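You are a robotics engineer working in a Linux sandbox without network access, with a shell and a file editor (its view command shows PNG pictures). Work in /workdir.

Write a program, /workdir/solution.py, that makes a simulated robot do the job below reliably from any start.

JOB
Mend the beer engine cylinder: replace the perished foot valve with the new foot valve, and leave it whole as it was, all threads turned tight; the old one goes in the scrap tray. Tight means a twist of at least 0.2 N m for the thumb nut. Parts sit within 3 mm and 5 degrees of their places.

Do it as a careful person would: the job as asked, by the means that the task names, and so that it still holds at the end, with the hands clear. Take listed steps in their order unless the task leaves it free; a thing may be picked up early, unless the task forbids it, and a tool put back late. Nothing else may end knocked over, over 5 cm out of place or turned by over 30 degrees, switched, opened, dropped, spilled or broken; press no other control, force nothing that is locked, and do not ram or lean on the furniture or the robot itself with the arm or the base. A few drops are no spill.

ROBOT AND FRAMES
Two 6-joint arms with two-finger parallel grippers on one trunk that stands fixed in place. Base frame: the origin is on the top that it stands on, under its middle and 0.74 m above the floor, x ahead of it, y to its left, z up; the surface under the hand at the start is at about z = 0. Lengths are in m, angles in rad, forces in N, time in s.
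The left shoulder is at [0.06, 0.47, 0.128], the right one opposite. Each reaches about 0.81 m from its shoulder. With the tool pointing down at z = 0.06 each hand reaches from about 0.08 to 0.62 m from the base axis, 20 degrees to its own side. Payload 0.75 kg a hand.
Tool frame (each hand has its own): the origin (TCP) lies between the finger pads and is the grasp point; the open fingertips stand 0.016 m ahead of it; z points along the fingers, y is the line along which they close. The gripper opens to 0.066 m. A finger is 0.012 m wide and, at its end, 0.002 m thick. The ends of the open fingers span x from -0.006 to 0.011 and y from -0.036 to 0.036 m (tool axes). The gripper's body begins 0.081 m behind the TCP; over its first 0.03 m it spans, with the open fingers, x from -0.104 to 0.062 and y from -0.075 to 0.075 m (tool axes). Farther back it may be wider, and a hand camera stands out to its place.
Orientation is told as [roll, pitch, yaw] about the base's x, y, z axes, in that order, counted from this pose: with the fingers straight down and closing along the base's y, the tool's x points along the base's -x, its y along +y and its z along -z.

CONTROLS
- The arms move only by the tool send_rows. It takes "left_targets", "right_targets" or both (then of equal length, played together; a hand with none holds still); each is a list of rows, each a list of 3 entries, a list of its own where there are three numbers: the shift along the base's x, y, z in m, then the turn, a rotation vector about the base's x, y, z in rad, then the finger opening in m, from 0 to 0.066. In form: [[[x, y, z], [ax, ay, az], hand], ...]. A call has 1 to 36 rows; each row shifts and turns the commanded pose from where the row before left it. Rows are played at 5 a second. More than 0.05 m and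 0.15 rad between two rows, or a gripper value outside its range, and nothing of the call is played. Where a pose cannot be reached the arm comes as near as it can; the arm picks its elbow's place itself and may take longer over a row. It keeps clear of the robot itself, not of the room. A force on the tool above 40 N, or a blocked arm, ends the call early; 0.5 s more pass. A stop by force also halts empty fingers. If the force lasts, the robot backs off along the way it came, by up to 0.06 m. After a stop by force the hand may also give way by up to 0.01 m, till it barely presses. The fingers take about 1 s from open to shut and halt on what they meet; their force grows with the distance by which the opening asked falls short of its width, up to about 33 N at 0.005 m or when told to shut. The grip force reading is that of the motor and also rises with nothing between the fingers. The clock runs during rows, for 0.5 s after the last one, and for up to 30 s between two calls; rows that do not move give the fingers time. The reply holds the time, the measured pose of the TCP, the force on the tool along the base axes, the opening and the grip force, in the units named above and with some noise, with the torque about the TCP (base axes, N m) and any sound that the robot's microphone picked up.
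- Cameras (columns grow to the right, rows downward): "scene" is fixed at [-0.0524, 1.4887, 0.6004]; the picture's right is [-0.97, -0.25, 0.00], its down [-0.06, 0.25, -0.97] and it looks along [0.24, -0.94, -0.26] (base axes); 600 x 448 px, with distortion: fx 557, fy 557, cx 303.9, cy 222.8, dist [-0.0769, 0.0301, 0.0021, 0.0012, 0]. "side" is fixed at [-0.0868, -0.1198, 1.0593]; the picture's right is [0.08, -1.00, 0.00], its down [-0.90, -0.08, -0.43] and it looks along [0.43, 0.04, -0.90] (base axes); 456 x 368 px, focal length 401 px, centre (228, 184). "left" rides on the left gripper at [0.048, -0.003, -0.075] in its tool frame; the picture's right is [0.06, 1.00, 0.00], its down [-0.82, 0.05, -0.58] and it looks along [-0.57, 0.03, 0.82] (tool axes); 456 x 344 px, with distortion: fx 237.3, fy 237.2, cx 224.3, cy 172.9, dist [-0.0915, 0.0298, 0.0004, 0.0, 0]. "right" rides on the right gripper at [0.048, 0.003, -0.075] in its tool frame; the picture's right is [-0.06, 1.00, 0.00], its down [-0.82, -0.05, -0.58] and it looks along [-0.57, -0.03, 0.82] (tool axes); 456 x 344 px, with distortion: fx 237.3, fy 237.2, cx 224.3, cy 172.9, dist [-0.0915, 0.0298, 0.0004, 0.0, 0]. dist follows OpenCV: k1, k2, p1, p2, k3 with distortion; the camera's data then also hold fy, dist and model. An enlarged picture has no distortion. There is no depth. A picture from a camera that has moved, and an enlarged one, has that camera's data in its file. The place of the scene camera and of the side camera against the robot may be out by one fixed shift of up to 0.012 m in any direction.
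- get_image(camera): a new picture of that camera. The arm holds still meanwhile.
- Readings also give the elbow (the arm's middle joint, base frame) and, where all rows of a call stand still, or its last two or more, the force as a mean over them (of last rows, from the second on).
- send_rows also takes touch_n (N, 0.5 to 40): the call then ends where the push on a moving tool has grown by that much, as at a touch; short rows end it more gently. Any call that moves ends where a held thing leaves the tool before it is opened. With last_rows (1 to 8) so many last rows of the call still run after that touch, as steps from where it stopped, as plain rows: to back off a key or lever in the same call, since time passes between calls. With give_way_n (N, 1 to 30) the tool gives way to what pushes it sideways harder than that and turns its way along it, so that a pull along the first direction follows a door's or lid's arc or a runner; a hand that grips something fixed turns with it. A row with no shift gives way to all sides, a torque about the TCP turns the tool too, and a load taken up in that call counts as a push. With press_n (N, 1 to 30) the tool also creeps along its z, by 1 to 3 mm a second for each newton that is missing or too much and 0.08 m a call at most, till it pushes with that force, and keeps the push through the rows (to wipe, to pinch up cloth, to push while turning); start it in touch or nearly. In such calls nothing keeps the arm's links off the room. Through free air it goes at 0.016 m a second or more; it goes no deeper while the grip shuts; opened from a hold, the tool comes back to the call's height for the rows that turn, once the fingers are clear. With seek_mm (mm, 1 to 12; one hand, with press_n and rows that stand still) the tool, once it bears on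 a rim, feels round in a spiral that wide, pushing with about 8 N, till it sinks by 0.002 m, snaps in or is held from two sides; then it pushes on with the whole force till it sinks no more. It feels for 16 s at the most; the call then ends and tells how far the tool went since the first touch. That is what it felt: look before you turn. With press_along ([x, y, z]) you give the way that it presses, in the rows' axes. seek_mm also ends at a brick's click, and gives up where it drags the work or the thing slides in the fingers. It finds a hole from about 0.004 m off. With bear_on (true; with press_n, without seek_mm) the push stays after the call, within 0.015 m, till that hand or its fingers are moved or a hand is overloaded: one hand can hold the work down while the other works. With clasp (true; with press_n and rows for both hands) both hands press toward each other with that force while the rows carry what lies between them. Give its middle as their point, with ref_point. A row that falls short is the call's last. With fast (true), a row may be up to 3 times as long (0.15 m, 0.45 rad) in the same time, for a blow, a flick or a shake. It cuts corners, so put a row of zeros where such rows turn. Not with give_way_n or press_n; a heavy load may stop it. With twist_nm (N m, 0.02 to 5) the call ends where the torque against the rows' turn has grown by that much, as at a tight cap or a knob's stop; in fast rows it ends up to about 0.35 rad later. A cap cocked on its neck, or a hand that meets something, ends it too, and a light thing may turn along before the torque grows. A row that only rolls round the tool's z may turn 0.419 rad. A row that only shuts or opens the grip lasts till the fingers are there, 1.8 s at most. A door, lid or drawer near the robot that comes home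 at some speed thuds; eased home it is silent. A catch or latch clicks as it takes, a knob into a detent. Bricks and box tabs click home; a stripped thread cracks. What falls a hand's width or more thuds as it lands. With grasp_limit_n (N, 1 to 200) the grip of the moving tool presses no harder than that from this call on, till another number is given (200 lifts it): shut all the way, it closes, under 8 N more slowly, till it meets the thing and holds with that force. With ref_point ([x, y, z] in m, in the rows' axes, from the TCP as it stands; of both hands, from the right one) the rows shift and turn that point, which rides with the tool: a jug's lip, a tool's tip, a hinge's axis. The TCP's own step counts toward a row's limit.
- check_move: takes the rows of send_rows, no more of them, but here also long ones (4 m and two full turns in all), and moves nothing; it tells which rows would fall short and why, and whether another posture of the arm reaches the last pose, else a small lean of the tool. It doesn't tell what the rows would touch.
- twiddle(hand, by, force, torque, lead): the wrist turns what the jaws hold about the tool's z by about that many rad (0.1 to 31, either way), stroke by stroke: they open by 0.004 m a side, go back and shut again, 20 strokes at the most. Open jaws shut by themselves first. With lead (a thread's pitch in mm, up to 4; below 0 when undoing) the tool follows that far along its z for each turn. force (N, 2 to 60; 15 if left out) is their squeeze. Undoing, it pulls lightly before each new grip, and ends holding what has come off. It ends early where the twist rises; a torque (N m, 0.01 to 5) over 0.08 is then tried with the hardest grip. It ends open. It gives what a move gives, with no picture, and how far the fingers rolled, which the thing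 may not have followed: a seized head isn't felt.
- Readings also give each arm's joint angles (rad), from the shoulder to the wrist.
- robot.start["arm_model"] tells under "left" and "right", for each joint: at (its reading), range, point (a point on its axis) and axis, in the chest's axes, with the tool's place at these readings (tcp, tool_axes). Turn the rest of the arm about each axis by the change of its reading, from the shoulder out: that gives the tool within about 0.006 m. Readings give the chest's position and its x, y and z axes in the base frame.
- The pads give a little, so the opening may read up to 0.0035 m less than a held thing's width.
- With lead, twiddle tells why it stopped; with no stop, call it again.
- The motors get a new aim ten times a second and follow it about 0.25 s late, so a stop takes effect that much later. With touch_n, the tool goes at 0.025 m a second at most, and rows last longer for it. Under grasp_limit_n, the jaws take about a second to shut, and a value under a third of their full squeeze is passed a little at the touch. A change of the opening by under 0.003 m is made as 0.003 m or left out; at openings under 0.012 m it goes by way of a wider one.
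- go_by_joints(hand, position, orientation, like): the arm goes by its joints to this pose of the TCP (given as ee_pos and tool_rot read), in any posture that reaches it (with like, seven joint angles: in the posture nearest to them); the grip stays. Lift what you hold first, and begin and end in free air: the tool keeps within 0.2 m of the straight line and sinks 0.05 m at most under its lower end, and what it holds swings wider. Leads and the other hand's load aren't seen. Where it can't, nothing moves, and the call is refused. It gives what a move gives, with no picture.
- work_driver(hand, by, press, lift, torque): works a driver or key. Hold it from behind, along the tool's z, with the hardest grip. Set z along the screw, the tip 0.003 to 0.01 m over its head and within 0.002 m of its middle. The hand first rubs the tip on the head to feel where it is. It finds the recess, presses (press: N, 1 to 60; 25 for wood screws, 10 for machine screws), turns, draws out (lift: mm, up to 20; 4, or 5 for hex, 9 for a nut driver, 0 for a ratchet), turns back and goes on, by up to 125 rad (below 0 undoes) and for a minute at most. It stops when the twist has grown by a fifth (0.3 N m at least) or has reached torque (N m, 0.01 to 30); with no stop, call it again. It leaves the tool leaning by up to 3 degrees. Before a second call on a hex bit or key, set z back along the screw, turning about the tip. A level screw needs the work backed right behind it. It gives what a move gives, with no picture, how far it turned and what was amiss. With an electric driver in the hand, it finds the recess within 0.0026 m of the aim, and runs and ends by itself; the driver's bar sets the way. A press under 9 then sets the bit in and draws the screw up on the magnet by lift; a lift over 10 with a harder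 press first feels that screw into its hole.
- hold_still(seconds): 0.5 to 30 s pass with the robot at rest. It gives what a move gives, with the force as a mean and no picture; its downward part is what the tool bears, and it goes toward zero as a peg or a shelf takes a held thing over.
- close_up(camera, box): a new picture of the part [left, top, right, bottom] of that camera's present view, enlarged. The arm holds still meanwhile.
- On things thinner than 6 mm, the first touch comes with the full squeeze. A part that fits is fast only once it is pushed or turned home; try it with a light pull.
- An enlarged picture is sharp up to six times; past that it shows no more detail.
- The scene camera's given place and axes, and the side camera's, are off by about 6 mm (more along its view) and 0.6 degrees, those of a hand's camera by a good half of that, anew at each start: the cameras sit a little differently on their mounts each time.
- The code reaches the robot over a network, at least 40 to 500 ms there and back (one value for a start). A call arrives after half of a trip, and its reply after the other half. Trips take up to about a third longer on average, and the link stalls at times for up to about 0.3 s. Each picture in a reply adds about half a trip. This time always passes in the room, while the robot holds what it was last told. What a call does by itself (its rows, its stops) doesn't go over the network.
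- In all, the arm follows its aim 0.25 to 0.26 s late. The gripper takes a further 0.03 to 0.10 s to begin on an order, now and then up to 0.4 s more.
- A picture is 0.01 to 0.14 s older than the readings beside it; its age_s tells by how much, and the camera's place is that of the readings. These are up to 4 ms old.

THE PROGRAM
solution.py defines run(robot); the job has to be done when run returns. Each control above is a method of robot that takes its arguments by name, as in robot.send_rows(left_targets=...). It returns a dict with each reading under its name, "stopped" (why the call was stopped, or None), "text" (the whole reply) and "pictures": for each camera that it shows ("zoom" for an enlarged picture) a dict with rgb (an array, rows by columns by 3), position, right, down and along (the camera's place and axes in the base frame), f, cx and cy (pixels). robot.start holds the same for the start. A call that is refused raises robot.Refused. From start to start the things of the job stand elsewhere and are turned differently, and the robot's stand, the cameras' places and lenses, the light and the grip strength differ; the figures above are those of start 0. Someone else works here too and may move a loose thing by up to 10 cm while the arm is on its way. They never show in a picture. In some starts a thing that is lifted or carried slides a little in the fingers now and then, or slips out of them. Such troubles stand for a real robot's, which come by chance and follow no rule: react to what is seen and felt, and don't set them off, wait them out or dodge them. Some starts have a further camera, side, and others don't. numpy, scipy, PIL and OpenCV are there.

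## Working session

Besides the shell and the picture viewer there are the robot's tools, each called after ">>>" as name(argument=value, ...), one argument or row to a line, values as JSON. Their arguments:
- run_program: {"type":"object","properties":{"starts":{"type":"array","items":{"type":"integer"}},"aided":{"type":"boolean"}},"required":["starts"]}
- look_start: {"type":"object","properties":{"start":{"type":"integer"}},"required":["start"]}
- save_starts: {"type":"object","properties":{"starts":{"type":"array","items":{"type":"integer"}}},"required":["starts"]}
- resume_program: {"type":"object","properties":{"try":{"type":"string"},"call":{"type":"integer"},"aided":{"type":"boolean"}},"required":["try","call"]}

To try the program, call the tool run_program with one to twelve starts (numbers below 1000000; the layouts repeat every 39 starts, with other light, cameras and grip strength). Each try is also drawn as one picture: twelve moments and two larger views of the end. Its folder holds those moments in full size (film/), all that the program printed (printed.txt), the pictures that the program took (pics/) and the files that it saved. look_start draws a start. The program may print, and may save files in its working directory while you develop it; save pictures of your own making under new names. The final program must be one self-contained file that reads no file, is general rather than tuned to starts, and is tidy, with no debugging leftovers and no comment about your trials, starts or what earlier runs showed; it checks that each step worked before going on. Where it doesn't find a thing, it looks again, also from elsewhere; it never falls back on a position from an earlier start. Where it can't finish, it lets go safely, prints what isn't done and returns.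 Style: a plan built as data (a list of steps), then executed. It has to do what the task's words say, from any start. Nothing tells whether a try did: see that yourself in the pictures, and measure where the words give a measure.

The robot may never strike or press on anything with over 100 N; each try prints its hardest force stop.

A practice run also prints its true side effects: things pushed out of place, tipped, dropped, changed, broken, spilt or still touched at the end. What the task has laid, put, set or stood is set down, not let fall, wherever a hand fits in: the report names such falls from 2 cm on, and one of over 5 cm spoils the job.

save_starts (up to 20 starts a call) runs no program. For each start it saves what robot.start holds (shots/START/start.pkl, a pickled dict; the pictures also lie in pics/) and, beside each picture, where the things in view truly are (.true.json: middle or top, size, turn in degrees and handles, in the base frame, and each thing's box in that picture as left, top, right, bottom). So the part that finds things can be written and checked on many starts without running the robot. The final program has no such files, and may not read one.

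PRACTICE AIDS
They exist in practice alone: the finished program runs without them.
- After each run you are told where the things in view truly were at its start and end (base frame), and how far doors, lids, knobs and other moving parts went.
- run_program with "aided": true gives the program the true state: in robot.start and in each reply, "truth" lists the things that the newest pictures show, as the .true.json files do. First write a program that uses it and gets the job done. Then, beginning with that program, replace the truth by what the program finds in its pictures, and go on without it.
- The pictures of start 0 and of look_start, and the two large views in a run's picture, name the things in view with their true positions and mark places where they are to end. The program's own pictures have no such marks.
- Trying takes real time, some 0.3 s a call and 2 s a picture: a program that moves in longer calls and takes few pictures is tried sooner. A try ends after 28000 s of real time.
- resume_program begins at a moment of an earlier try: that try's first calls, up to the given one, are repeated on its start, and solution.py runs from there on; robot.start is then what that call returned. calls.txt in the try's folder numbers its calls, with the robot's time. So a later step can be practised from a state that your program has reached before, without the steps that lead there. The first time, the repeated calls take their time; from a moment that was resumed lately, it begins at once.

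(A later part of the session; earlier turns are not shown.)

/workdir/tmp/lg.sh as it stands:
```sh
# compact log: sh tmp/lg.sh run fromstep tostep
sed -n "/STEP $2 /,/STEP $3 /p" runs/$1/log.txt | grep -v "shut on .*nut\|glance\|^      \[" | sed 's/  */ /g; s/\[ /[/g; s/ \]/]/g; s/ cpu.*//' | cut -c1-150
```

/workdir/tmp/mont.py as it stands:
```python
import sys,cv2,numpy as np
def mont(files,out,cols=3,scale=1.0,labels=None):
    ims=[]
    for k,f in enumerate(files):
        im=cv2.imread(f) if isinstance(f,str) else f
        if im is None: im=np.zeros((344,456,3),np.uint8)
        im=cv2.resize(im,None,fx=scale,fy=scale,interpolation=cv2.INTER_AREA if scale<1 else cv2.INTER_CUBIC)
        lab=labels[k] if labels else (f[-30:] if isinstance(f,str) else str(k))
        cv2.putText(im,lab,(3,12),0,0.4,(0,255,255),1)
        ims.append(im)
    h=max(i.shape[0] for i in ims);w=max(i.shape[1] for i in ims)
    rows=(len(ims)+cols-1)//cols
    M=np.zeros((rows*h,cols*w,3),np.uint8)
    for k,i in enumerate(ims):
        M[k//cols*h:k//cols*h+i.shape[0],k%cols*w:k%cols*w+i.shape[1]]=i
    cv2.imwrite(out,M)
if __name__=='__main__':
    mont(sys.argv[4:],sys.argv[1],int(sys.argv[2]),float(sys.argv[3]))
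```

>>> run_program(
  starts=[0,2,3,4,5,11,13,19],
)

```text
start 0: the program ran to its end; ended at 576 s after 367 calls; force stops 0; side effects: none; picture: runs/030_start0/film.png
truly, at the start (base frame, m): foot valve middle [0.47, 0.219, 0.017], turned 52.0 degrees; steel barrel middle [0.3, 0.162, 0.097], turned -94.0 degrees; piston middle [0.3, 0.161, 0.136], turned -94.0 degrees; top cover middle [0.3, 0.162, 0.165], turned -94.0 degrees; thumb nut middle [0.304, 0.211, 0.172], turned -94.0 degrees; thumb nut middle [0.296, 0.112, 0.172], turned -94.0 degrees; scrap tray top [0.414, 0.114, 0.004], turned 49.0 degrees; tasting glass middle [0.285, -0.645, 0.035], turned 86.0 degrees; tasting glass middle [0.373, -0.652, 0.035], turned 86.0 degrees; tasting glass middle [0.197, -0.638, 0.035], turned 86.0 degrees; valve spindle middle [0.344, -0.243, 0.043], turned 86.0 degrees; coil spring middle [0.286, -0.239, 0.037], turned 86.0 degrees; leaflet middle [0.577, -0.382, 0.133], turned -94.0 degrees; red miniature middle [0.365, -0.736, 0.053], turned -94.0 degrees; scrap tray middle [0.414, 0.114, 0.013], turned 49.0 degrees; sealing ring middle [0.29, -0.181, 0.033], turned 86.0 degrees
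truly, at the end (base frame, m): foot valve middle [0.47, 0.219, 0.017], turned 52.0 degrees; valve cage middle [0.407, 0.445, 0.013], turned -50.0 degrees; steel barrel middle [0.027, 0.143, 0.058], turned -140.0 degrees; piston middle [0.125, 0.026, 0.076], turned -125.0 degrees; top cover middle [0.349, 0.338, 0.016], turned -65.0 degrees; thumb nut middle [0.159, 0.172, 0.007], turned 99.0 degrees; thumb nut middle [0.154, 0.104, 0.007], turned 102.0 degrees; perished foot valve middle [0.234, 0.235, 0.014], turned 123.0 degrees; scrap tray top [0.414, 0.114, 0.004], turned 49.0 degrees; tasting glass middle [0.285, -0.645, 0.035], turned 86.0 degrees; tasting glass middle [0.373, -0.652, 0.035], turned 86.0 degrees; tasting glass middle [0.197, -0.638, 0.035], turned 86.0 degrees; valve spindle middle [0.344, -0.243, 0.043], turned 86.0 degrees; coil spring middle [0.286, -0.239, 0.037], turned 86.0 degrees; leaflet middle [0.577, -0.382, 0.133], turned -94.0 degrees; red miniature middle [0.365, -0.736, 0.053], turned -94.0 degrees
Trouble while trying to put the perished valve in the scrap tray: the arm was stopped (stopped in row 9 (left hand): the held thing left the tool; the commanded pose is now the measured one)
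Trouble while trying to put the perished valve in the scrap tray: the hand has no room at the old valve
Trouble while trying to put the perished valve in the scrap tray: the hand has no room at the old valve
Trouble while trying to put the perished valve in the scrap tray: the hand has no room at the old valve
Not done: put the perished valve in the scrap tray; fit the new valve; put back the valve cage; put back the barrel; put back the piston; put back the cover; run the left nut down; run the right nut down; turn the right nut snug; tighten the left nut; tighten the right nut; make sure that the left nut is still tight; take the hand clear

start 2: the program ran to its end; ended at 1264 s after 858 calls; force stops 5, the hardest at 54 N; side effects: none; picture: runs/030_start2/film.png
truly, at the start (base frame, m): foot valve middle [0.392, 0.24, 0.017], turned -17.0 degrees; valve cage middle [0.284, 0.203, 0.047], turned -87.0 degrees; steel barrel middle [0.284, 0.203, 0.097], turned -87.0 degrees; piston middle [0.284, 0.203, 0.136], turned -87.0 degrees; top cover middle [0.284, 0.203, 0.165], turned -87.0 degrees; thumb nut middle [0.282, 0.253, 0.172], turned -87.0 degrees; thumb nut middle [0.286, 0.153, 0.172], turned -87.0 degrees; scrap tray top [0.207, 0.06, 0.004], turned 148.0 degrees; tasting glass middle [0.279, -0.603, 0.035], turned 93.0 degrees; tasting glass middle [0.367, -0.599, 0.035], turned 93.0 degrees; tasting glass middle [0.455, -0.595, 0.035], turned 93.0 degrees; leaflet middle [0.556, 0.182, 0.133], turned -88.0 degrees; red miniature middle [0.458, -0.68, 0.053], turned -87.0 degrees; coil spring middle [0.318, -0.196, 0.037], turned 93.0 degrees; valve spindle middle [0.376, -0.193, 0.043], turned 93.0 degrees; scrap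 tray middle [0.207, 0.06, 0.013], turned 148.0 degrees
truly, at the end (base frame, m): foot valve middle [0.284, 0.203, 0.035], turned -77.0 degrees; valve cage middle [0.283, 0.203, 0.047], turned -103.0 degrees; steel barrel middle [0.283, 0.204, 0.097], turned -117.0 degrees; piston middle [0.283, 0.204, 0.136], turned -87.0 degrees; top cover middle [0.283, 0.204, 0.166], turned -88.0 degrees; thumb nut middle [0.282, 0.253, 0.171], turned 104.0 degrees; thumb nut middle [0.286, 0.153, 0.175], turned -63.0 degrees; perished foot valve middle [0.209, 0.063, 0.021], turned -159.0 degrees; scrap tray top [0.207, 0.06, 0.004], turned 148.0 degrees; tasting glass middle [0.279, -0.603, 0.035], turned 93.0 degrees; tasting glass middle [0.367, -0.599, 0.035], turned 93.0 degrees; tasting glass middle [0.455, -0.595, 0.035], turned 93.0 degrees; red miniature middle [0.458, -0.68, 0.053], turned -87.0 degrees; coil spring middle [0.318, -0.196, 0.037], turned 93.0 degrees; valve spindle middle [0.376, -0.193, 0.043], turned 93.0 degrees; leaflet middle [0.556, 0.182, 0.133], turned -88.0 degrees
Trouble while trying to take out the valve cage: the arm was stopped (stopped in row 1 (left hand): the force on the tool passed its limit at 43 N (the readings are from after the stop); the commanded pose is now the measured one)
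Trouble while trying to take out the valve cage: the arm was stopped (stopped in row 3 (left hand): the force on the tool passed its limit at 54 N (the readings are from after the stop); the commanded pose is now the measured one)
Trouble while trying to fit the new valve: the arm was stopped (stopped in row 3 (left hand): the force on the tool passed its limit at 40 N (the readings are from after the stop); the commanded pose is now the measured one)
Trouble while trying to put back the valve cage: the arm was stopped (stopped in row 2 (left hand): the force on the tool passed its limit at 46 N (the readings are from after the stop); the commanded pose is now the measured one)
Trouble while trying to put back the valve cage: the arm was stopped (stopped in row 2 (left hand): the force on the tool passed its limit at 44 N (the readings are from after the stop); the commanded pose is now the measured one)
The cylinder is whole again with its new valve, and the old one is in the scrap tray.

start 3: the program ran to its end; ended at 949 s after 722 calls; force stops 0; side effects: none; picture: runs/030_start3/film.png
truly, at the start (base frame, m): foot valve middle [0.226, 0.297, 0.017], turned 22.0 degrees; steel barrel middle [0.295, 0.186, 0.097], turned -84.0 degrees; piston middle [0.295, 0.186, 0.136], turned -84.0 degrees; top cover middle [0.295, 0.186, 0.165], turned -84.0 degrees; thumb nut middle [0.29, 0.236, 0.172], turned -84.0 degrees; thumb nut middle [0.3, 0.136, 0.172], turned -84.0 degrees; scrap tray top [0.375, 0.03, 0.004], turned -129.0 degrees; tasting glass middle [0.342, -0.619, 0.035], turned 96.0 degrees; tasting glass middle [0.43, -0.609, 0.035], turned 96.0 degrees; tasting glass middle [0.517, -0.6, 0.035], turned 96.0 degrees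; coil spring middle [0.355, -0.21, 0.037], turned 96.0 degrees; valve spindle middle [0.413, -0.204, 0.043], turned 96.0 degrees; red miniature middle [0.525, -0.684, 0.053], turned -84.0 degrees; leaflet middle [0.591, 0.177, 0.133], turned -87.0 degrees; sealing ring middle [0.349, -0.152, 0.033], turned 96.0 degrees
truly, at the end (base frame, m): foot valve middle [0.295, 0.186, 0.035], turned 68.0 degrees; valve cage middle [0.295, 0.187, 0.047], turned -85.0 degrees; steel barrel middle [0.295, 0.187, 0.097], turned -114.0 degrees; piston middle [0.295, 0.186, 0.136], turned -84.0 degrees; top cover middle [0.295, 0.187, 0.165], turned -84.0 degrees; thumb nut middle [0.29, 0.236, 0.172], turned -7.0 degrees; thumb nut middle [0.3, 0.136, 0.172], turned -23.0 degrees; perished foot valve middle [0.376, 0.03, 0.021], turned -114.0 degrees; scrap tray top [0.376, 0.029, 0.004], turned -129.0 degrees; tasting glass middle [0.342, -0.619, 0.035], turned 96.0 degrees; tasting glass middle [0.43, -0.609, 0.035], turned 96.0 degrees; tasting glass middle [0.517, -0.6, 0.035], turned 96.0 degrees; coil spring middle [0.355, -0.21, 0.037], turned 96.0 degrees; valve spindle middle [0.413, -0.204, 0.043], turned 96.0 degrees; red miniature middle [0.525, -0.684, 0.053], turned -84.0 degrees; sealing ring middle [0.349, -0.152, 0.033], turned 96.0 degrees
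The cylinder is whole again with its new valve, and the old one is in the scrap tray.

start 4: the program ran to its end; ended at 1124 s after 821 calls; force stops 2, the hardest at 53 N; side effects: none; picture: runs/030_start4/film.png
truly, at the start (base frame, m): foot valve middle [0.332, 0.313, 0.017], turned -177.0 degrees; valve cage middle [0.291, 0.185, 0.047], turned -94.0 degrees; steel barrel middle [0.291, 0.185, 0.097], turned -94.0 degrees; piston middle [0.291, 0.185, 0.136], turned -94.0 degrees; top cover middle [0.291, 0.185, 0.165], turned -94.0 degrees; thumb nut middle [0.294, 0.235, 0.172], turned -94.0 degrees; thumb nut middle [0.288, 0.135, 0.172], turned -94.0 degrees; scrap tray top [0.221, 0.005, 0.004], turned 112.0 degrees; tasting glass middle [0.286, -0.621, 0.035], turned 86.0 degrees; tasting glass middle [0.374, -0.627, 0.035], turned 86.0 degrees; tasting glass middle [0.199, -0.615, 0.035], turned 86.0 degrees; red miniature middle [0.368, -0.712, 0.053], turned -94.0 degrees; leaflet middle [0.575, -0.354, 0.133], turned -94.0 degrees; valve spindle middle [0.34, -0.219, 0.043], turned 86.0 degrees; coil spring middle [0.282, -0.215, 0.037], turned 86.0 degrees; blue miniature middle [0.363, -0.777, 0.053], turned -94.0 degrees
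truly, at the end (base frame, m): foot valve middle [0.291, 0.185, 0.035], turned -161.0 degrees; steel barrel middle [0.291, 0.186, 0.097], turned -123.0 degrees; piston middle [0.291, 0.186, 0.137], turned -124.0 degrees; top cover middle [0.291, 0.186, 0.168], turned -93.0 degrees; thumb nut middle [0.294, 0.235, 0.17], turned 68.0 degrees; thumb nut middle [0.231, 0.088, 0.007], turned 160.0 degrees; perished foot valve middle [0.223, 0.034, 0.018], turned 140.0 degrees; scrap tray top [0.219, -0.003, 0.004], turned 112.0 degrees; tasting glass middle [0.286, -0.621, 0.035], turned 86.0 degrees; tasting glass middle [0.374, -0.627, 0.035], turned 86.0 degrees; tasting glass middle [0.199, -0.615, 0.035], turned 86.0 degrees; red miniature middle [0.368, -0.712, 0.053], turned -94.0 degrees; leaflet middle [0.575, -0.354, 0.133], turned -94.0 degrees; valve spindle middle [0.34, -0.219, 0.043], turned 86.0 degrees; coil spring middle [0.282, -0.215, 0.037], turned 86.0 degrees; blue miniature middle [0.363, -0.777, 0.053], turned -94.0 degrees
Trouble while trying to put back the piston: the arm was stopped (stopped in row 3 (left hand): the held thing left the tool; the commanded pose is now the measured one)
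Trouble while trying to run the left nut down: the left nut binds on its rod
Trouble while trying to run the left nut down: the left nut binds on its rod
Trouble while trying to turn the right nut snug: the right nut does not come tight
Trouble while trying to turn the right nut snug: the fingers did not get the right nut
Trouble while trying to turn the right nut snug: the arm was stopped (stopped in row 15 (left hand): the force on the tool passed its limit at 50 N (the readings are from after the stop); the commanded pose is now the measured one)
Trouble while trying to turn the right nut snug: the arm was stopped (stopped in row 10 (left hand): the force on the tool passed its limit at 53 N (the readings are from after the stop); the commanded pose is now the measured one)
Not done: turn the right nut snug; tighten the left nut; tighten the right nut; make sure that the left nut is still tight; take the hand clear

start 5: the program ran to its end; ended at 1072 s after 631 calls; force stops 4, the hardest at 49 N; side effects: none; picture: runs/030_start5/film.png
truly, at the start (base frame, m): foot valve middle [0.518, 0.295, 0.014], turned 65.0 degrees; steel barrel middle [0.295, 0.164, 0.097], turned -96.0 degrees; piston middle [0.295, 0.164, 0.136], turned -96.0 degrees; top cover middle [0.295, 0.164, 0.165], turned -96.0 degrees; thumb nut middle [0.3, 0.214, 0.172], turned -96.0 degrees; thumb nut middle [0.29, 0.115, 0.172], turned -96.0 degrees; scrap tray top [0.358, 0.018, 0.004], turned -74.0 degrees; leaflet middle [0.555, -0.387, 0.133], turned -96.0 degrees; tasting glass middle [0.343, -0.651, 0.035], turned 84.0 degrees; tasting glass middle [0.255, -0.641, 0.035], turned 84.0 degrees; valve spindle middle [0.326, -0.241, 0.043], turned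 84.0 degrees; coil spring middle [0.268, -0.235, 0.037], turned 84.0 degrees; red miniature middle [0.332, -0.735, 0.053], turned -96.0 degrees; tasting glass middle [0.168, -0.632, 0.035], turned 84.0 degrees; measure badge middle [0.332, -0.186, 0.022], turned -96.0 degrees; sealing ring middle [0.275, -0.177, 0.033], turned 84.0 degrees
truly, at the end (base frame, m): foot valve middle [0.294, 0.164, 0.035], turned -5.0 degrees; valve cage middle [0.185, 0.209, 0.013], turned -111.0 degrees; steel barrel middle [0.385, 0.268, 0.058], turned -52.0 degrees; piston middle [0.453, 0.459, 0.076], turned -37.0 degrees; top cover middle [0.136, -0.034, 0.016], turned -156.0 degrees; thumb nut middle [0.436, 0.233, 0.007], turned -178.0 degrees; thumb nut middle [0.354, 0.329, 0.007], turned -70.0 degrees; perished foot valve middle [0.357, 0.019, 0.021], turned -26.0 degrees; scrap tray top [0.358, 0.019, 0.004], turned -74.0 degrees; leaflet middle [0.555, -0.387, 0.133], turned -96.0 degrees; tasting glass middle [0.343, -0.651, 0.035], turned 84.0 degrees; tasting glass middle [0.255, -0.641, 0.035], turned 84.0 degrees; valve spindle middle [0.326, -0.241, 0.043], turned 84.0 degrees; coil spring middle [0.268, -0.235, 0.037], turned 84.0 degrees; red miniature middle [0.332, -0.735, 0.053], turned -96.0 degrees; tasting glass middle [0.168, -0.632, 0.035], turned 84.0 degrees
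Trouble while trying to fit the new valve: the hand has no room at the new valve
Trouble while trying to put back the valve cage: the arm was stopped (stopped in row 2 (left hand): the force on the tool passed its limit at 49 N (the readings are from after the stop); the commanded pose is now the measured one)
Trouble while trying to put back the valve cage: the arm was stopped (stopped in row 2 (left hand): the force on the tool passed its limit at 44 N (the readings are from after the stop); the commanded pose is now the measured one)
Trouble while trying to put back the valve cage: the arm was stopped (stopped in row 3 (left hand): the force on the tool passed its limit at 48 N (the readings are from after the stop); the commanded pose is now the measured one)
Trouble while trying to put back the valve cage: the arm was stopped (stopped in row 1 (left hand): the force on the tool passed its limit at 40 N (the readings are from after the stop); the commanded pose is now the measured one)
Not done: put back the valve cage; put back the barrel; put back the piston; put back the cover; run the left nut down; run the right nut down; turn the right nut snug; tighten the left nut; tighten the right nut; make sure that the left nut is still tight; take the hand clear

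start 11: the program ran to its end; ended at 925 s after 719 calls; force stops 0; side effects: none; picture: runs/030_start11/film.png
truly, at the start (base frame, m): foot valve middle [0.481, 0.232, 0.014], turned 168.0 degrees; valve cage middle [0.305, 0.184, 0.047], turned -97.0 degrees; steel barrel middle [0.305, 0.184, 0.097], turned -97.0 degrees; piston middle [0.305, 0.184, 0.136], turned -97.0 degrees; top cover middle [0.305, 0.184, 0.165], turned -97.0 degrees; thumb nut middle [0.31, 0.234, 0.172], turned -97.0 degrees; thumb nut middle [0.299, 0.134, 0.172], turned -97.0 degrees; scrap tray top [0.447, 0.054, 0.004], turned -88.0 degrees; leaflet middle [0.56, -0.37, 0.133], turned -97.0 degrees; tasting glass middle [0.345, -0.631, 0.035], turned 83.0 degrees; tasting glass middle [0.258, -0.621, 0.035], turned 83.0 degrees; valve spindle middle [0.332, -0.222, 0.043], turned 83.0 degrees; tasting glass middle [0.171, -0.611, 0.035], turned 83.0 degrees; coil spring middle [0.275, -0.215, 0.037], turned 83.0 degrees; measure badge middle [0.339, -0.166, 0.022], turned -97.0 degrees; sealing ring middle [0.281, -0.158, 0.033], turned 83.0 degrees
truly, at the end (base frame, m): foot valve middle [0.304, 0.184, 0.035], turned 164.0 degrees; valve cage middle [0.305, 0.185, 0.047], turned -98.0 degrees; steel barrel middle [0.304, 0.185, 0.097], turned -97.0 degrees; piston middle [0.304, 0.185, 0.137], turned -97.0 degrees; top cover middle [0.304, 0.185, 0.168], turned -97.0 degrees; thumb nut middle [0.31, 0.234, 0.17], turned 152.0 degrees; thumb nut middle [0.404, 0.333, 0.007], turned -132.0 degrees; perished foot valve middle [0.447, 0.084, 0.018], turned 26.0 degrees; scrap tray top [0.447, 0.053, 0.004], turned -88.0 degrees; leaflet middle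 [0.56, -0.37, 0.133], turned -97.0 degrees; tasting glass middle [0.345, -0.631, 0.035], turned 83.0 degrees; tasting glass middle [0.258, -0.621, 0.035], turned 83.0 degrees; valve spindle middle [0.332, -0.222, 0.043], turned 83.0 degrees; tasting glass middle [0.171, -0.611, 0.035], turned 83.0 degrees; coil spring middle [0.275, -0.215, 0.037], turned 83.0 degrees; measure badge middle [0.339, -0.166, 0.022], turned -97.0 degrees
Trouble while trying to run the left nut down: the left nut binds on its rod
Trouble while trying to run the left nut down: the left nut binds on its rod
Trouble while trying to run the left nut down: the left nut binds on its rod
Trouble while trying to run the left nut down: the left nut binds on its rod
Not done: run the left nut down; run the right nut down; turn the right nut snug; tighten the left nut; tighten the right nut; make sure that the left nut is still tight; take the hand clear

start 13: the program ran to its end; ended at 1248 s after 828 calls; force stops 1, the hardest at 48 N; side effects: none; picture: runs/030_start13/film.png
truly, at the start (base frame, m): foot valve middle [0.537, 0.376, 0.017], turned 60.0 degrees; valve cage middle [0.285, 0.168, 0.047], turned -96.0 degrees; steel barrel middle [0.285, 0.168, 0.097], turned -96.0 degrees; piston middle [0.285, 0.168, 0.136], turned -96.0 degrees; top cover middle [0.285, 0.168, 0.165], turned -96.0 degrees; thumb nut middle [0.29, 0.217, 0.172], turned -96.0 degrees; thumb nut middle [0.28, 0.118, 0.172], turned -96.0 degrees; scrap tray top [0.383, -0.016, 0.004], turned -119.0 degrees; leaflet middle [0.551, -0.381, 0.133], turned -96.0 degrees; tasting glass middle [0.341, -0.647, 0.035], turned 84.0 degrees; tasting glass middle [0.253, -0.638, 0.035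], turned 84.0 degrees; valve spindle middle [0.32, -0.238, 0.043], turned 84.0 degrees; red miniature middle [0.331, -0.731, 0.053], turned -96.0 degrees; coil spring middle [0.262, -0.232, 0.037], turned 84.0 degrees; tasting glass middle [0.165, -0.629, 0.035], turned 84.0 degrees; measure badge middle [0.326, -0.182, 0.022], turned -96.0 degrees
truly, at the end (base frame, m): foot valve middle [0.285, 0.168, 0.035], turned 112.0 degrees; valve cage middle [0.284, 0.167, 0.047], turned -96.0 degrees; steel barrel middle [0.284, 0.169, 0.097], turned -95.0 degrees; piston middle [0.285, 0.168, 0.136], turned -95.0 degrees; top cover middle [0.285, 0.168, 0.165], turned -96.0 degrees; thumb nut middle [0.29, 0.217, 0.172], turned -113.0 degrees; thumb nut middle [0.28, 0.118, 0.172], turned 12.0 degrees; perished foot valve middle [0.381, -0.015, 0.021], turned -79.0 degrees; scrap tray top [0.383, -0.016, 0.004], turned -119.0 degrees; leaflet middle [0.551, -0.381, 0.133], turned -96.0 degrees; tasting glass middle [0.341, -0.647, 0.035], turned 84.0 degrees; tasting glass middle [0.253, -0.638, 0.035], turned 84.0 degrees; valve spindle middle [0.32, -0.238, 0.043], turned 84.0 degrees; red miniature middle [0.331, -0.731, 0.053], turned -96.0 degrees; coil spring middle [0.262, -0.232, 0.037], turned 84.0 degrees; tasting glass middle [0.165, -0.629, 0.035], turned 84.0 degrees
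Trouble while trying to take off the left nut: the arm was stopped (stopped in row 3 (left hand): the held thing left the tool; the commanded pose is now the measured one)
Trouble while trying to take off the left nut: the arm was stopped (stopped in row 6 (left hand): the held thing left the tool; the commanded pose is now the measured one)
Trouble while trying to take out the valve cage: the arm was stopped (stopped in row 3 (left hand): the force on the tool passed its limit at 48 N (the readings are from after the stop); the commanded pose is now the measured one)
The cylinder is whole again with its new valve, and the old one is in the scrap tray.

start 19: the program ran to its end; ended at 1043 s after 766 calls; force stops 0; side effects: none; picture: runs/030_start19/film.png
truly, at the start (base frame, m): foot valve middle [0.514, 0.365, 0.025], turned 24.0 degrees; valve cage middle [0.322, 0.144, 0.047], turned -93.0 degrees; steel barrel middle [0.322, 0.144, 0.097], turned -93.0 degrees; piston middle [0.322, 0.144, 0.136], turned -93.0 degrees; top cover middle [0.322, 0.144, 0.165], turned -93.0 degrees; thumb nut middle [0.325, 0.194, 0.172], turned -93.0 degrees; thumb nut middle [0.32, 0.094, 0.172], turned -93.0 degrees; scrap tray top [0.296, -0.021, 0.004], turned 10.0 degrees; coil spring middle [0.318, -0.257, 0.037], turned 87.0 degrees; tasting glass middle [0.327, -0.663, 0.035], turned 87.0 degrees; valve spindle middle [0.376, -0.26, 0.043], turned 87.0 degrees; tasting glass middle [0.239, -0.658, 0.035], turned 87.0 degrees; tasting glass middle [0.415, -0.667, 0.035], turned 87.0 degrees; leaflet middle [0.612, -0.393, 0.133], turned -93.0 degrees; sealing ring middle [0.321, -0.199, 0.033], turned 87.0 degrees; measure badge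 middle [0.379, -0.204, 0.022], turned -93.0 degrees
truly, at the end (base frame, m): foot valve middle [0.322, 0.145, 0.035], turned -21.0 degrees; valve cage middle [0.323, 0.144, 0.047], turned -94.0 degrees; steel barrel middle [0.323, 0.144, 0.097], turned -123.0 degrees; piston middle [0.322, 0.144, 0.136], turned -93.0 degrees; top cover middle [0.323, 0.144, 0.165], turned -93.0 degrees; thumb nut middle [0.325, 0.194, 0.172], turned -21.0 degrees; thumb nut middle [0.32, 0.094, 0.172], turned 93.0 degrees; perished foot valve middle [0.298, -0.02, 0.021], turned -125.0 degrees; scrap tray top [0.296, -0.021, 0.004], turned 10.0 degrees; coil spring middle [0.318, -0.257, 0.037], turned 87.0 degrees; tasting glass middle [0.327, -0.663, 0.035], turned 87.0 degrees; valve spindle middle [0.376, -0.26, 0.043], turned 87.0 degrees; tasting glass middle [0.239, -0.658, 0.035], turned 87.0 degrees; tasting glass middle [0.415, -0.667, 0.035], turned 87.0 degrees; leaflet middle [0.612, -0.393, 0.133], turned -93.0 degrees; sealing ring middle [0.321, -0.199, 0.033], turned 87.0 degrees
The cylinder is whole again with its new valve, and the old one is in the scrap tray.
```

```bash
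cd /workdir && for s in 2 4 11; do echo == $s; sh tmp/lg.sh 030_start$s 14 16 | grep "gap\|stroke\|_cover\|_nut\|TROU" | grep -v "stroke" | cut -c1-110 | sed 's/ d \[.*\] at/ at/' | head -17; done; python3 tmp/mont.py tmp/m.png 3 1 $(ls runs/030_start11/*left_nut.jpg | tail -5 | head -3) $(ls runs/030_start2/*left_nut.jpg | tail -6 | head -3)
```

```text
== 2
 [118_left_nut] share 0.60 n 261 at [-140.2 0.4 -0.1] tilt 0.7 yaw -14.8
 [122_cover] share 0.84 n 205 at [0.4 0.5 148.6] tilt 1.5 yaw -0.7
 [123_left_nut] share 0.62 n 290 at [0.3 49.8 170.] tilt 0.6 yaw -118.0
 gap 5.5 []
 [124_cover] share 0.87 n 193 at [0.2 0.5 148.4] tilt 1.7 yaw -0.7
 [125_left_nut] share 0.65 n 277 at [0.2 49.8 165.4] tilt 0.6 yaw -118.0
 gap 1.1 []
 [126_cover] share 0.83 n 200 at [0.8 0.4 147.3] tilt 2.9 yaw -0.4
 [127_left_nut] share 0.68 n 271 at [0.2 49.6 164.8] tilt 0.5 yaw -118.0
 gap 1.2 []
 [128_cover] share 0.78 n 218 at [0.4 -0. 149.1] tilt 3.5 yaw -0.2
 [129_left_nut] share 0.65 n 269 at [0.2 50. 163.9] tilt 0.9 yaw -118.0
 gap 0.7 []
 [130_right_nut] share 0.62 n 274 at [3.2 175.8 -0.7] tilt 0.5 yaw 60.3
 [134_cover] share 0.85 n 271 at [-0.3 -0.1 150.1] tilt 3.5 yaw -0.7
 [135_right_nut] share 0.58 n 255 at [0.7 -50. 169.3] tilt 2.3 yaw -125.3
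 gap 0.1 []
== 4
 [116_left_nut] share 0.60 n 257 at [-15.2 176.5 0.] tilt 0.5 yaw 59.9
 [120_cover] share 0.73 n 234 at [1. 0.7 148.] tilt 2.0 yaw 0.1
 [121_left_nut] share 0.64 n 261 at [0. 50. 169.9] tilt 0.6 yaw -112.0
 gap 5.8 []
 [122_cover] share 0.74 n 221 at [1.3 0.6 147.8] tilt 2.8 yaw 0.1
 [123_left_nut] share 0.64 n 254 at [0.1 49.8 165.5] tilt 0.4 yaw -112.0
 gap 1.7 []
 [124_cover] share 0.79 n 242 at [1.2 -0.4 148.9] tilt 2.5 yaw 0.5
 [125_left_nut] share 0.61 n 256 at [0.2 49.9 164.2] tilt 0.5 yaw -112.0
 gap 1.5 []
TROUBLE the left nut binds on its rod t 883.8 call 680 at [-1.3 52. 183.6] ['run_down:1692']
 [126_cover] share 0.85 n 238 at [0.6 -1. 150.7] tilt 5.2 yaw 0.5
 [127_left_nut] share 0.59 n 257 at [0.2 49.7 163.5] tilt 0.4 yaw -112.0
 gap 1.2 []
TROUBLE the left nut binds on its rod t 898.1 call 693 at [-1.3 47. 184.9] ['run_down:1692']
 [128_cover] share 0.81 n 246 at [0.9 -1.3 151.3] tilt 6.5 yaw 0.7
 [129_left_nut] share 0.59 n 246 at [0.1 49.6 162.7] tilt 0.8 yaw -112.0
== 11
 [105_left_nut] share 0.62 n 261 at [134.8 75.8 -0.8] tilt 0.4 yaw 30.0
 [109_cover] share 0.72 n 239 at [0.7 0.1 147.3] tilt 1.6 yaw -0.8
 [110_left_nut] share 0.63 n 254 at [-0. 50. 169.8] tilt 0.7 yaw -109.4
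 gap 7.6 []
 [111_cover] share 0.83 n 236 at [0.1 -0.8 150.] tilt 3.9 yaw -0.1
 [112_left_nut] share 0.64 n 245 at [0.3 49.8 163.6] tilt 1.0 yaw -109.4
 gap 0.9 []
TROUBLE the left nut binds on its rod t 877.6 call 678 at [0.1 51.3 185.4] ['run_down:1692']
 [113_cover] share 0.86 n 241 at [0. -0.9 151.] tilt 5.5 yaw -0.5
 [114_left_nut] share 0.60 n 257 at [0.3 49.9 163.2] tilt 0.8 yaw -109.4
 gap 0.8 []
TROUBLE the left nut binds on its rod t 891.7 call 692 at [0.5 50.5 191.1] ['run_down:1692']
 [115_cover] share 0.82 n 261 at [0.5 -1.1 150.7] tilt 6.5 yaw -0.4
 [116_left_nut] share 0.61 n 245 at [0.4 49.9 163.1] tilt 1.2 yaw -109.3
 gap 1.7 []
TROUBLE the left nut binds on its rod t 906.4 call 704 at [-8.7 47.3 184.4] ['run_down:1692']
 [117_cover] share 0.84 n 272 at [0.6 -1.4 150.2] tilt 7.1 yaw -0.0
```

View /workdir/tmp/m.png

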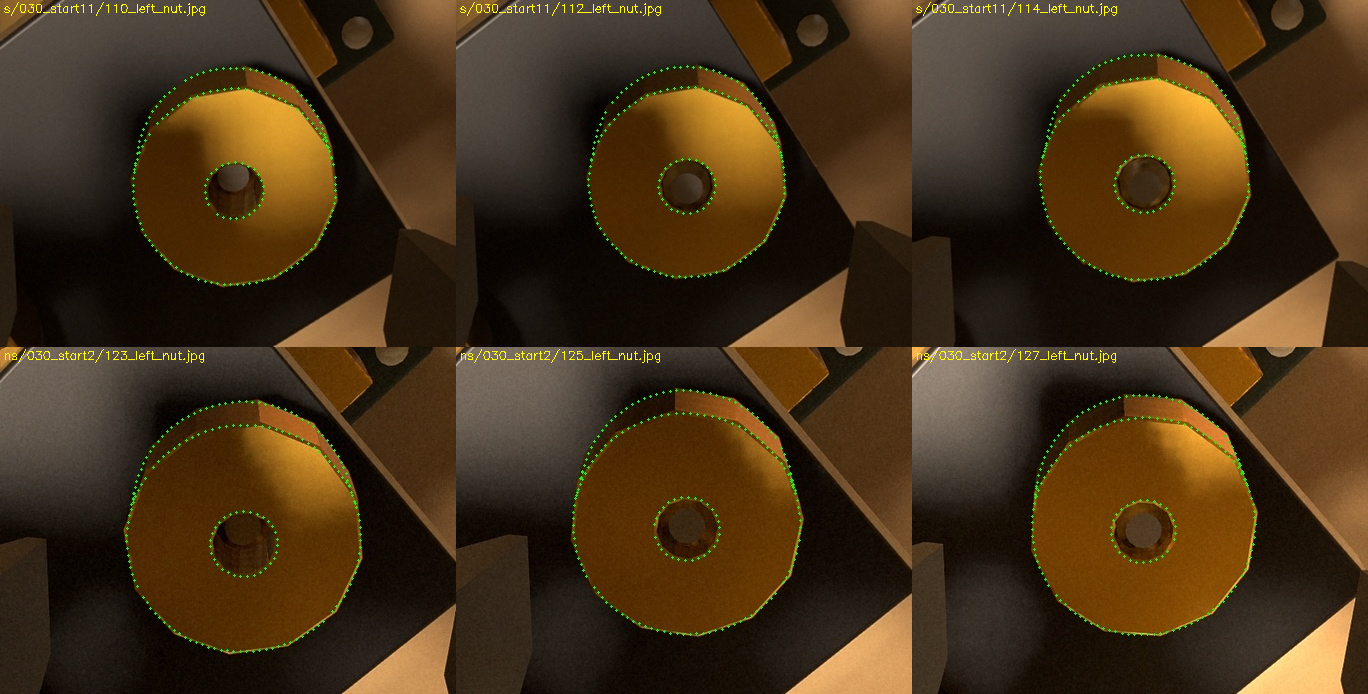

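```bash
cd /workdir; for s in 0 2 3 4 5 11 13 19; do echo -n "== $s: "; for st in "2 3" "3 4" "14 15" "15 16" "16 21"; do sh tmp/lg.sh 030_start$s $st | grep "_nut\]" | sed 's/.* at \[[^ ]* [^ ]* \([^]]*\)\].*/\1/' | awk '$1>100' | head -5| tr '\n' ' '; echo -n "| "; done; echo; done; for s in 2 5 13; do echo == $s; grep -B5 "TROUBLE.*force" runs/030_start$s/log.txt | grep -v "STOP\|^      \[" | sed 's/  */ /g; s/\[ /[/g; s/ \]/]/g; s/the arm was.*limit//; s/(the readings.*one)//' | cut -c1-150; done
```

```text
== 0: 165.2 | 164.4 | | | | 
== 2: 165.2 | 165.2 | 170. 165.4 164.8 163.9 | 169.3 | 169.8 164.4 168. 164.3 | 
== 3: 165.3 | 164.7 | 170.1 166.2 165.7 165. | 169.2 166.3 165.3 | 165.2 165. 164.8 165.1 | 
== 4: 164.6 | 164.9 | 169.9 165.5 164.2 163.5 162.7 | 172.3 | 172.6 172.6 170.9 178.8 | 
== 5: 165.4 | 165.2 | | | | 
== 11: 164.7 | 164.4 | 169.8 163.6 163.2 163.1 162.6 | | | 
== 13: 165.2 170.9 171.1 170.4 170.8 | 165. | 169.9 165.6 164.8 | 169.1 167.5 167. 166.1 | 166.1 164.3 164.1 164.4 | 
== 19: 165. | 164.8 | 169.5 166.2 164.9 | 169. 165.2 | 165.5 164.3 164.6 164.5 | 
== 2
 choose room 0.028 yaw -49.0 lean [-3.4 -3.] at [0.5 -0.6 66.1]
 choose room 0.028 yaw -49.0 lean [-3.4 -3.] at [0.5 -0.6 66.1]
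 [064_sight] share 0.83 n 427 d [-0.1 0.2 -0.3] [0. 0.2 0.] 
 [065_cage] share 0.69 n 624 d [-0.9 0.6 0.1] [-0.1 -0.1 0.] at [-0.9 0.6 34.1] tilt 0.2 yaw 0.0
TROUBLE  at 43 N  t 446.7 call 265 at [0.7 -1.5 67.1] ['park:1528', 'fetch:1522', 'take:1461', 'settle:907', 'trim:897', 'rows:815']
--
 [067_sight] share 0.80 n 434 d [-0.2 -0.1 -0.2] [0. 0.1 0.] 
 [068_cage] share 0.70 n 631 d [0.1 0.2 0.2] [-0.1 -0.2 0.] at [-0.8 0.8 34.3] tilt 0.2 yaw 0.0
 grip at t=470 off [0.4 -0.8 0.4] [0.4 -0. -0.5] F [20.4, -27.4, -9.1] Tz -1.08 o 56.8 q5 0.04
 shut on cage: 37.6
TROUBLE  at 54 N  t 472.8 call 286 at [-0.2 -2.3 68.8] ['park:1528', 'fetch:1522', 'take:1464', 'go:876', 'rows:815']
--
 in? t=566 off [-0.4 -0.8 -7.1] [0. -0.2 -0.5] F [6.4, -10.3, 8.2] Tz -0.22 o 9.5 q5 0.03
 lowered t=567 off [-0.4 -1.6 1.3] [-0.4 -0. 0.6] F [7.9, -13.3, 8.8] Tz -0.3 o 9.5 q5 0.04
 lowered t=568 off [-0.5 -1.7 -0.5] [-0.3 -0. 0.6] F [7.1, -13.0, 9.5] Tz -0.34 o 9.5 q5 0.04
 bears t=569 off [-0.6 -1.8 -0.7] [-0.3 -0. 0.6] F [6.5, -12.2, 10.0] Tz -0.31 o 9.5 q5 0.04
TROUBLE  at 40 N  t 572.2 call 362 at [-4.8 -0.4 58.6] ['seat:1593', 'rise:1114', 'plumb:888', 'go:876', 'rows:815']
--
 in? t=671 off [0.5 -0.7 -0.5] [0.1 -0.2 0.1] F [6.5, -12.6, 12.7] Tz -0.2 o 37.8 q5 0.06
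 in? t=672 off [1.2 -1.7 -2.5] [-0.4 -0.5 -0.1] F [8.5, -17.8, 9.1] Tz -0.3 o 37.8 q5 0.06
 in? t=673 off [0.7 -1.6 -4.2] [-0.3 -0.3 -0.5] F [9.9, -19.7, 15.6] Tz -0.48 o 37.8 q5 0.05
 in? t=674 off [0.7 -1.6 -4.2] [-0.3 -0.3 -0.5] F [9.9, -19.6, 22.2] Tz -0.84 o 37.8 q5 0.05
TROUBLE  at 46 N  t 677.1 call 452 at [0.4 -1.4 68.4] ['seat:1590', 'enter:1566', 'settle:905', 'go:876', 'rows:815']
--
 gate 0.038 try 0 t=702 off [0.3 0.1 0.1] [0.3 0.2 0.4] F [9.9, -14.7, 4.6] Tz -0.6 o 37.8 q5 0.06
 in? t=703 off [1. -2.1 -1.9] [-0.5 -0. 0.7] F [7.5, -13.6, 7.0] Tz -0.32 o 37.8 q5 0.07
 in? t=704 off [1.1 -2. -3.3] [-0.5 -0.3 0.3] F [8.7, -15.0, 8.5] Tz -0.34 o 37.8 q5 0.06
 in? t=706 off [1.1 -1.7 -4.1] [-0.3 -0.6 -0.2] F [7.1, -15.6, 16.3] Tz -0.38 o 37.8 q5 0.06
TROUBLE  at 44 N  t 709.1 call 480 at [-0.4 -0.7 68.3] ['seat:1590', 'enter:1566', 'settle:905', 'go:876', 'rows:815']
== 5
 in? t=894 off [1.1 0.2 -0.1] [0.5 -0.3 -0.4] F [-1.6, -20.4, 0.5] Tz 0.04 o 37.7 q5 -0.07
 in? t=895 off [3.8 -0.1 -0.5] [-0.2 -0.5 0.1] F [-1.1, -22.0, 3.5] Tz 0.0 o 37.7 q5 -0.07
 in? t=897 off [5.6 -1.1 -0.4] [-0.8 -1. 0.2] F [7.1, -25.0, 7.0] Tz -0.24 o 37.7 q5 -0.08
 in? t=899 off [5.8 -1. -0.5] [-0.7 -1.1 0.1] F [12.0, -28.2, 3.9] Tz -0.62 o 37.7 q5 -0.08
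TROUBLE  at 49 N  t 900.2 call 509 at [4.1 0.3 71.6] ['seat:1590', 'enter:1561', 'plumb:888', 'go:876', 'rows:815']
--
 [106_sight] share 0.81 n 211 d [0. -0.3 0.3] [-0. -0. 0.] 
 gate 0.052 try 0 t=928 off [0.6 -0.4 -1.5] [0.1 -0.1 -0.3] F [14.0, -14.7, -11.7] Tz -0.86 o 37.7 q5 -0.08
 in? t=929 off [0.5 -0.3 -1.4] [0.2 -0.1 -0.3] F [8.8, -11.6, 2.1] Tz -0.58 o 37.7 q5 -0.07
 gate 0.052 try 1 t=939 off [-0. 0.3 -1.6] [0.5 0. -0.4] F [22.6, -27.4, -13.7] Tz -1.39 o 37.7 q5 -0.07
TROUBLE  at 44 N  t 940.0 call 539 at [-0.1 0.3 84.8] ['seat:1590', 'enter:1570', 'go:876', 'rows:815']
--
 in? t=972 off [0.8 -1.2 -5.4] [-0.1 -0.1 0.2] F [2.8, -14.4, 9.3] Tz -0.27 o 37.7 q5 -0.07
 in? t=973 off [1.6 -1. -6.4] [-0.2 -0.4 0.] F [3.2, -15.5, 16.4] Tz -0.42 o 37.7 q5 -0.07
 lowered t=974 off [1.5 -0.9 0.5] [-0.2 -0.4 -0.1] F [5.9, -19.4, 15.5] Tz -0.24 o 37.7 q5 -0.07
 bears t=975 off [1.5 -0.9 0.5] [-0.2 -0.4 -0.1] F [4.4, -17.1, 15.8] Tz -0.33 o 37.7 q5 -0.07
TROUBLE  at 48 N  t 978.5 call 567 at [0.4 -0.2 63.8] ['seat:1593', 'rise:1114', 'plumb:888', 'go:876', 'rows:815']
--
 in? t=1026 off [-1.5 -0.2 -4.7] [0.3 0.2 -0.2] F [1.0, -5.9, 5.3] Tz -0.15 o 37.5 q5 -0.09
 in? t=1027 off [-0.9 -0.5 -9.4] [-0.1 0.5 -0.1] F [1.6, -7.3, 3.5] Tz -0.18 o 37.5 q5 -0.10
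 gate 0.038 try 0 t=1037 off [-0.1 0.1 -2.4] [0.3 0. -0.1] F [6.2, -18.6, -11.9] Tz -0.37 o 37.5 q5 -0.09
 in? t=1038 off [-0.1 -0. -2.3] [0.2 0. -0.1] F [6.4, -15.3, 0.2] Tz -0.27 o 37.5 q5 -0.09
TROUBLE  at 40 N  t 1042.0 call 613 at [0.6 -0.6 69.2] ['seat:1590', 'enter:1566', 'settle:905', 'go:876', 'rows:815']
== 13
 [064_sight] share 0.83 n 405 d [0.1 0. -0.1] [-0. 0. 0.] 
 [065_cage] share 0.70 n 629 d [-0.8 0.7 0.1] [-0. -0.1 0.] at [-0.8 0.7 34.1] tilt 0.1 yaw 0.0
 grip at t=510 off [0.3 -0.8 0.3] [-0.6 0.6 -0.5] F [24.8, -23.2, -12.3] Tz -1.5 o 56.7 q5 -0.04
 shut on cage: 37.5
TROUBLE  at 48 N  t 512.9 call 325 at [-0.6 -0.7 68.4] ['park:1528', 'fetch:1522', 'take:1464', 'go:876', 'rows:815']
```

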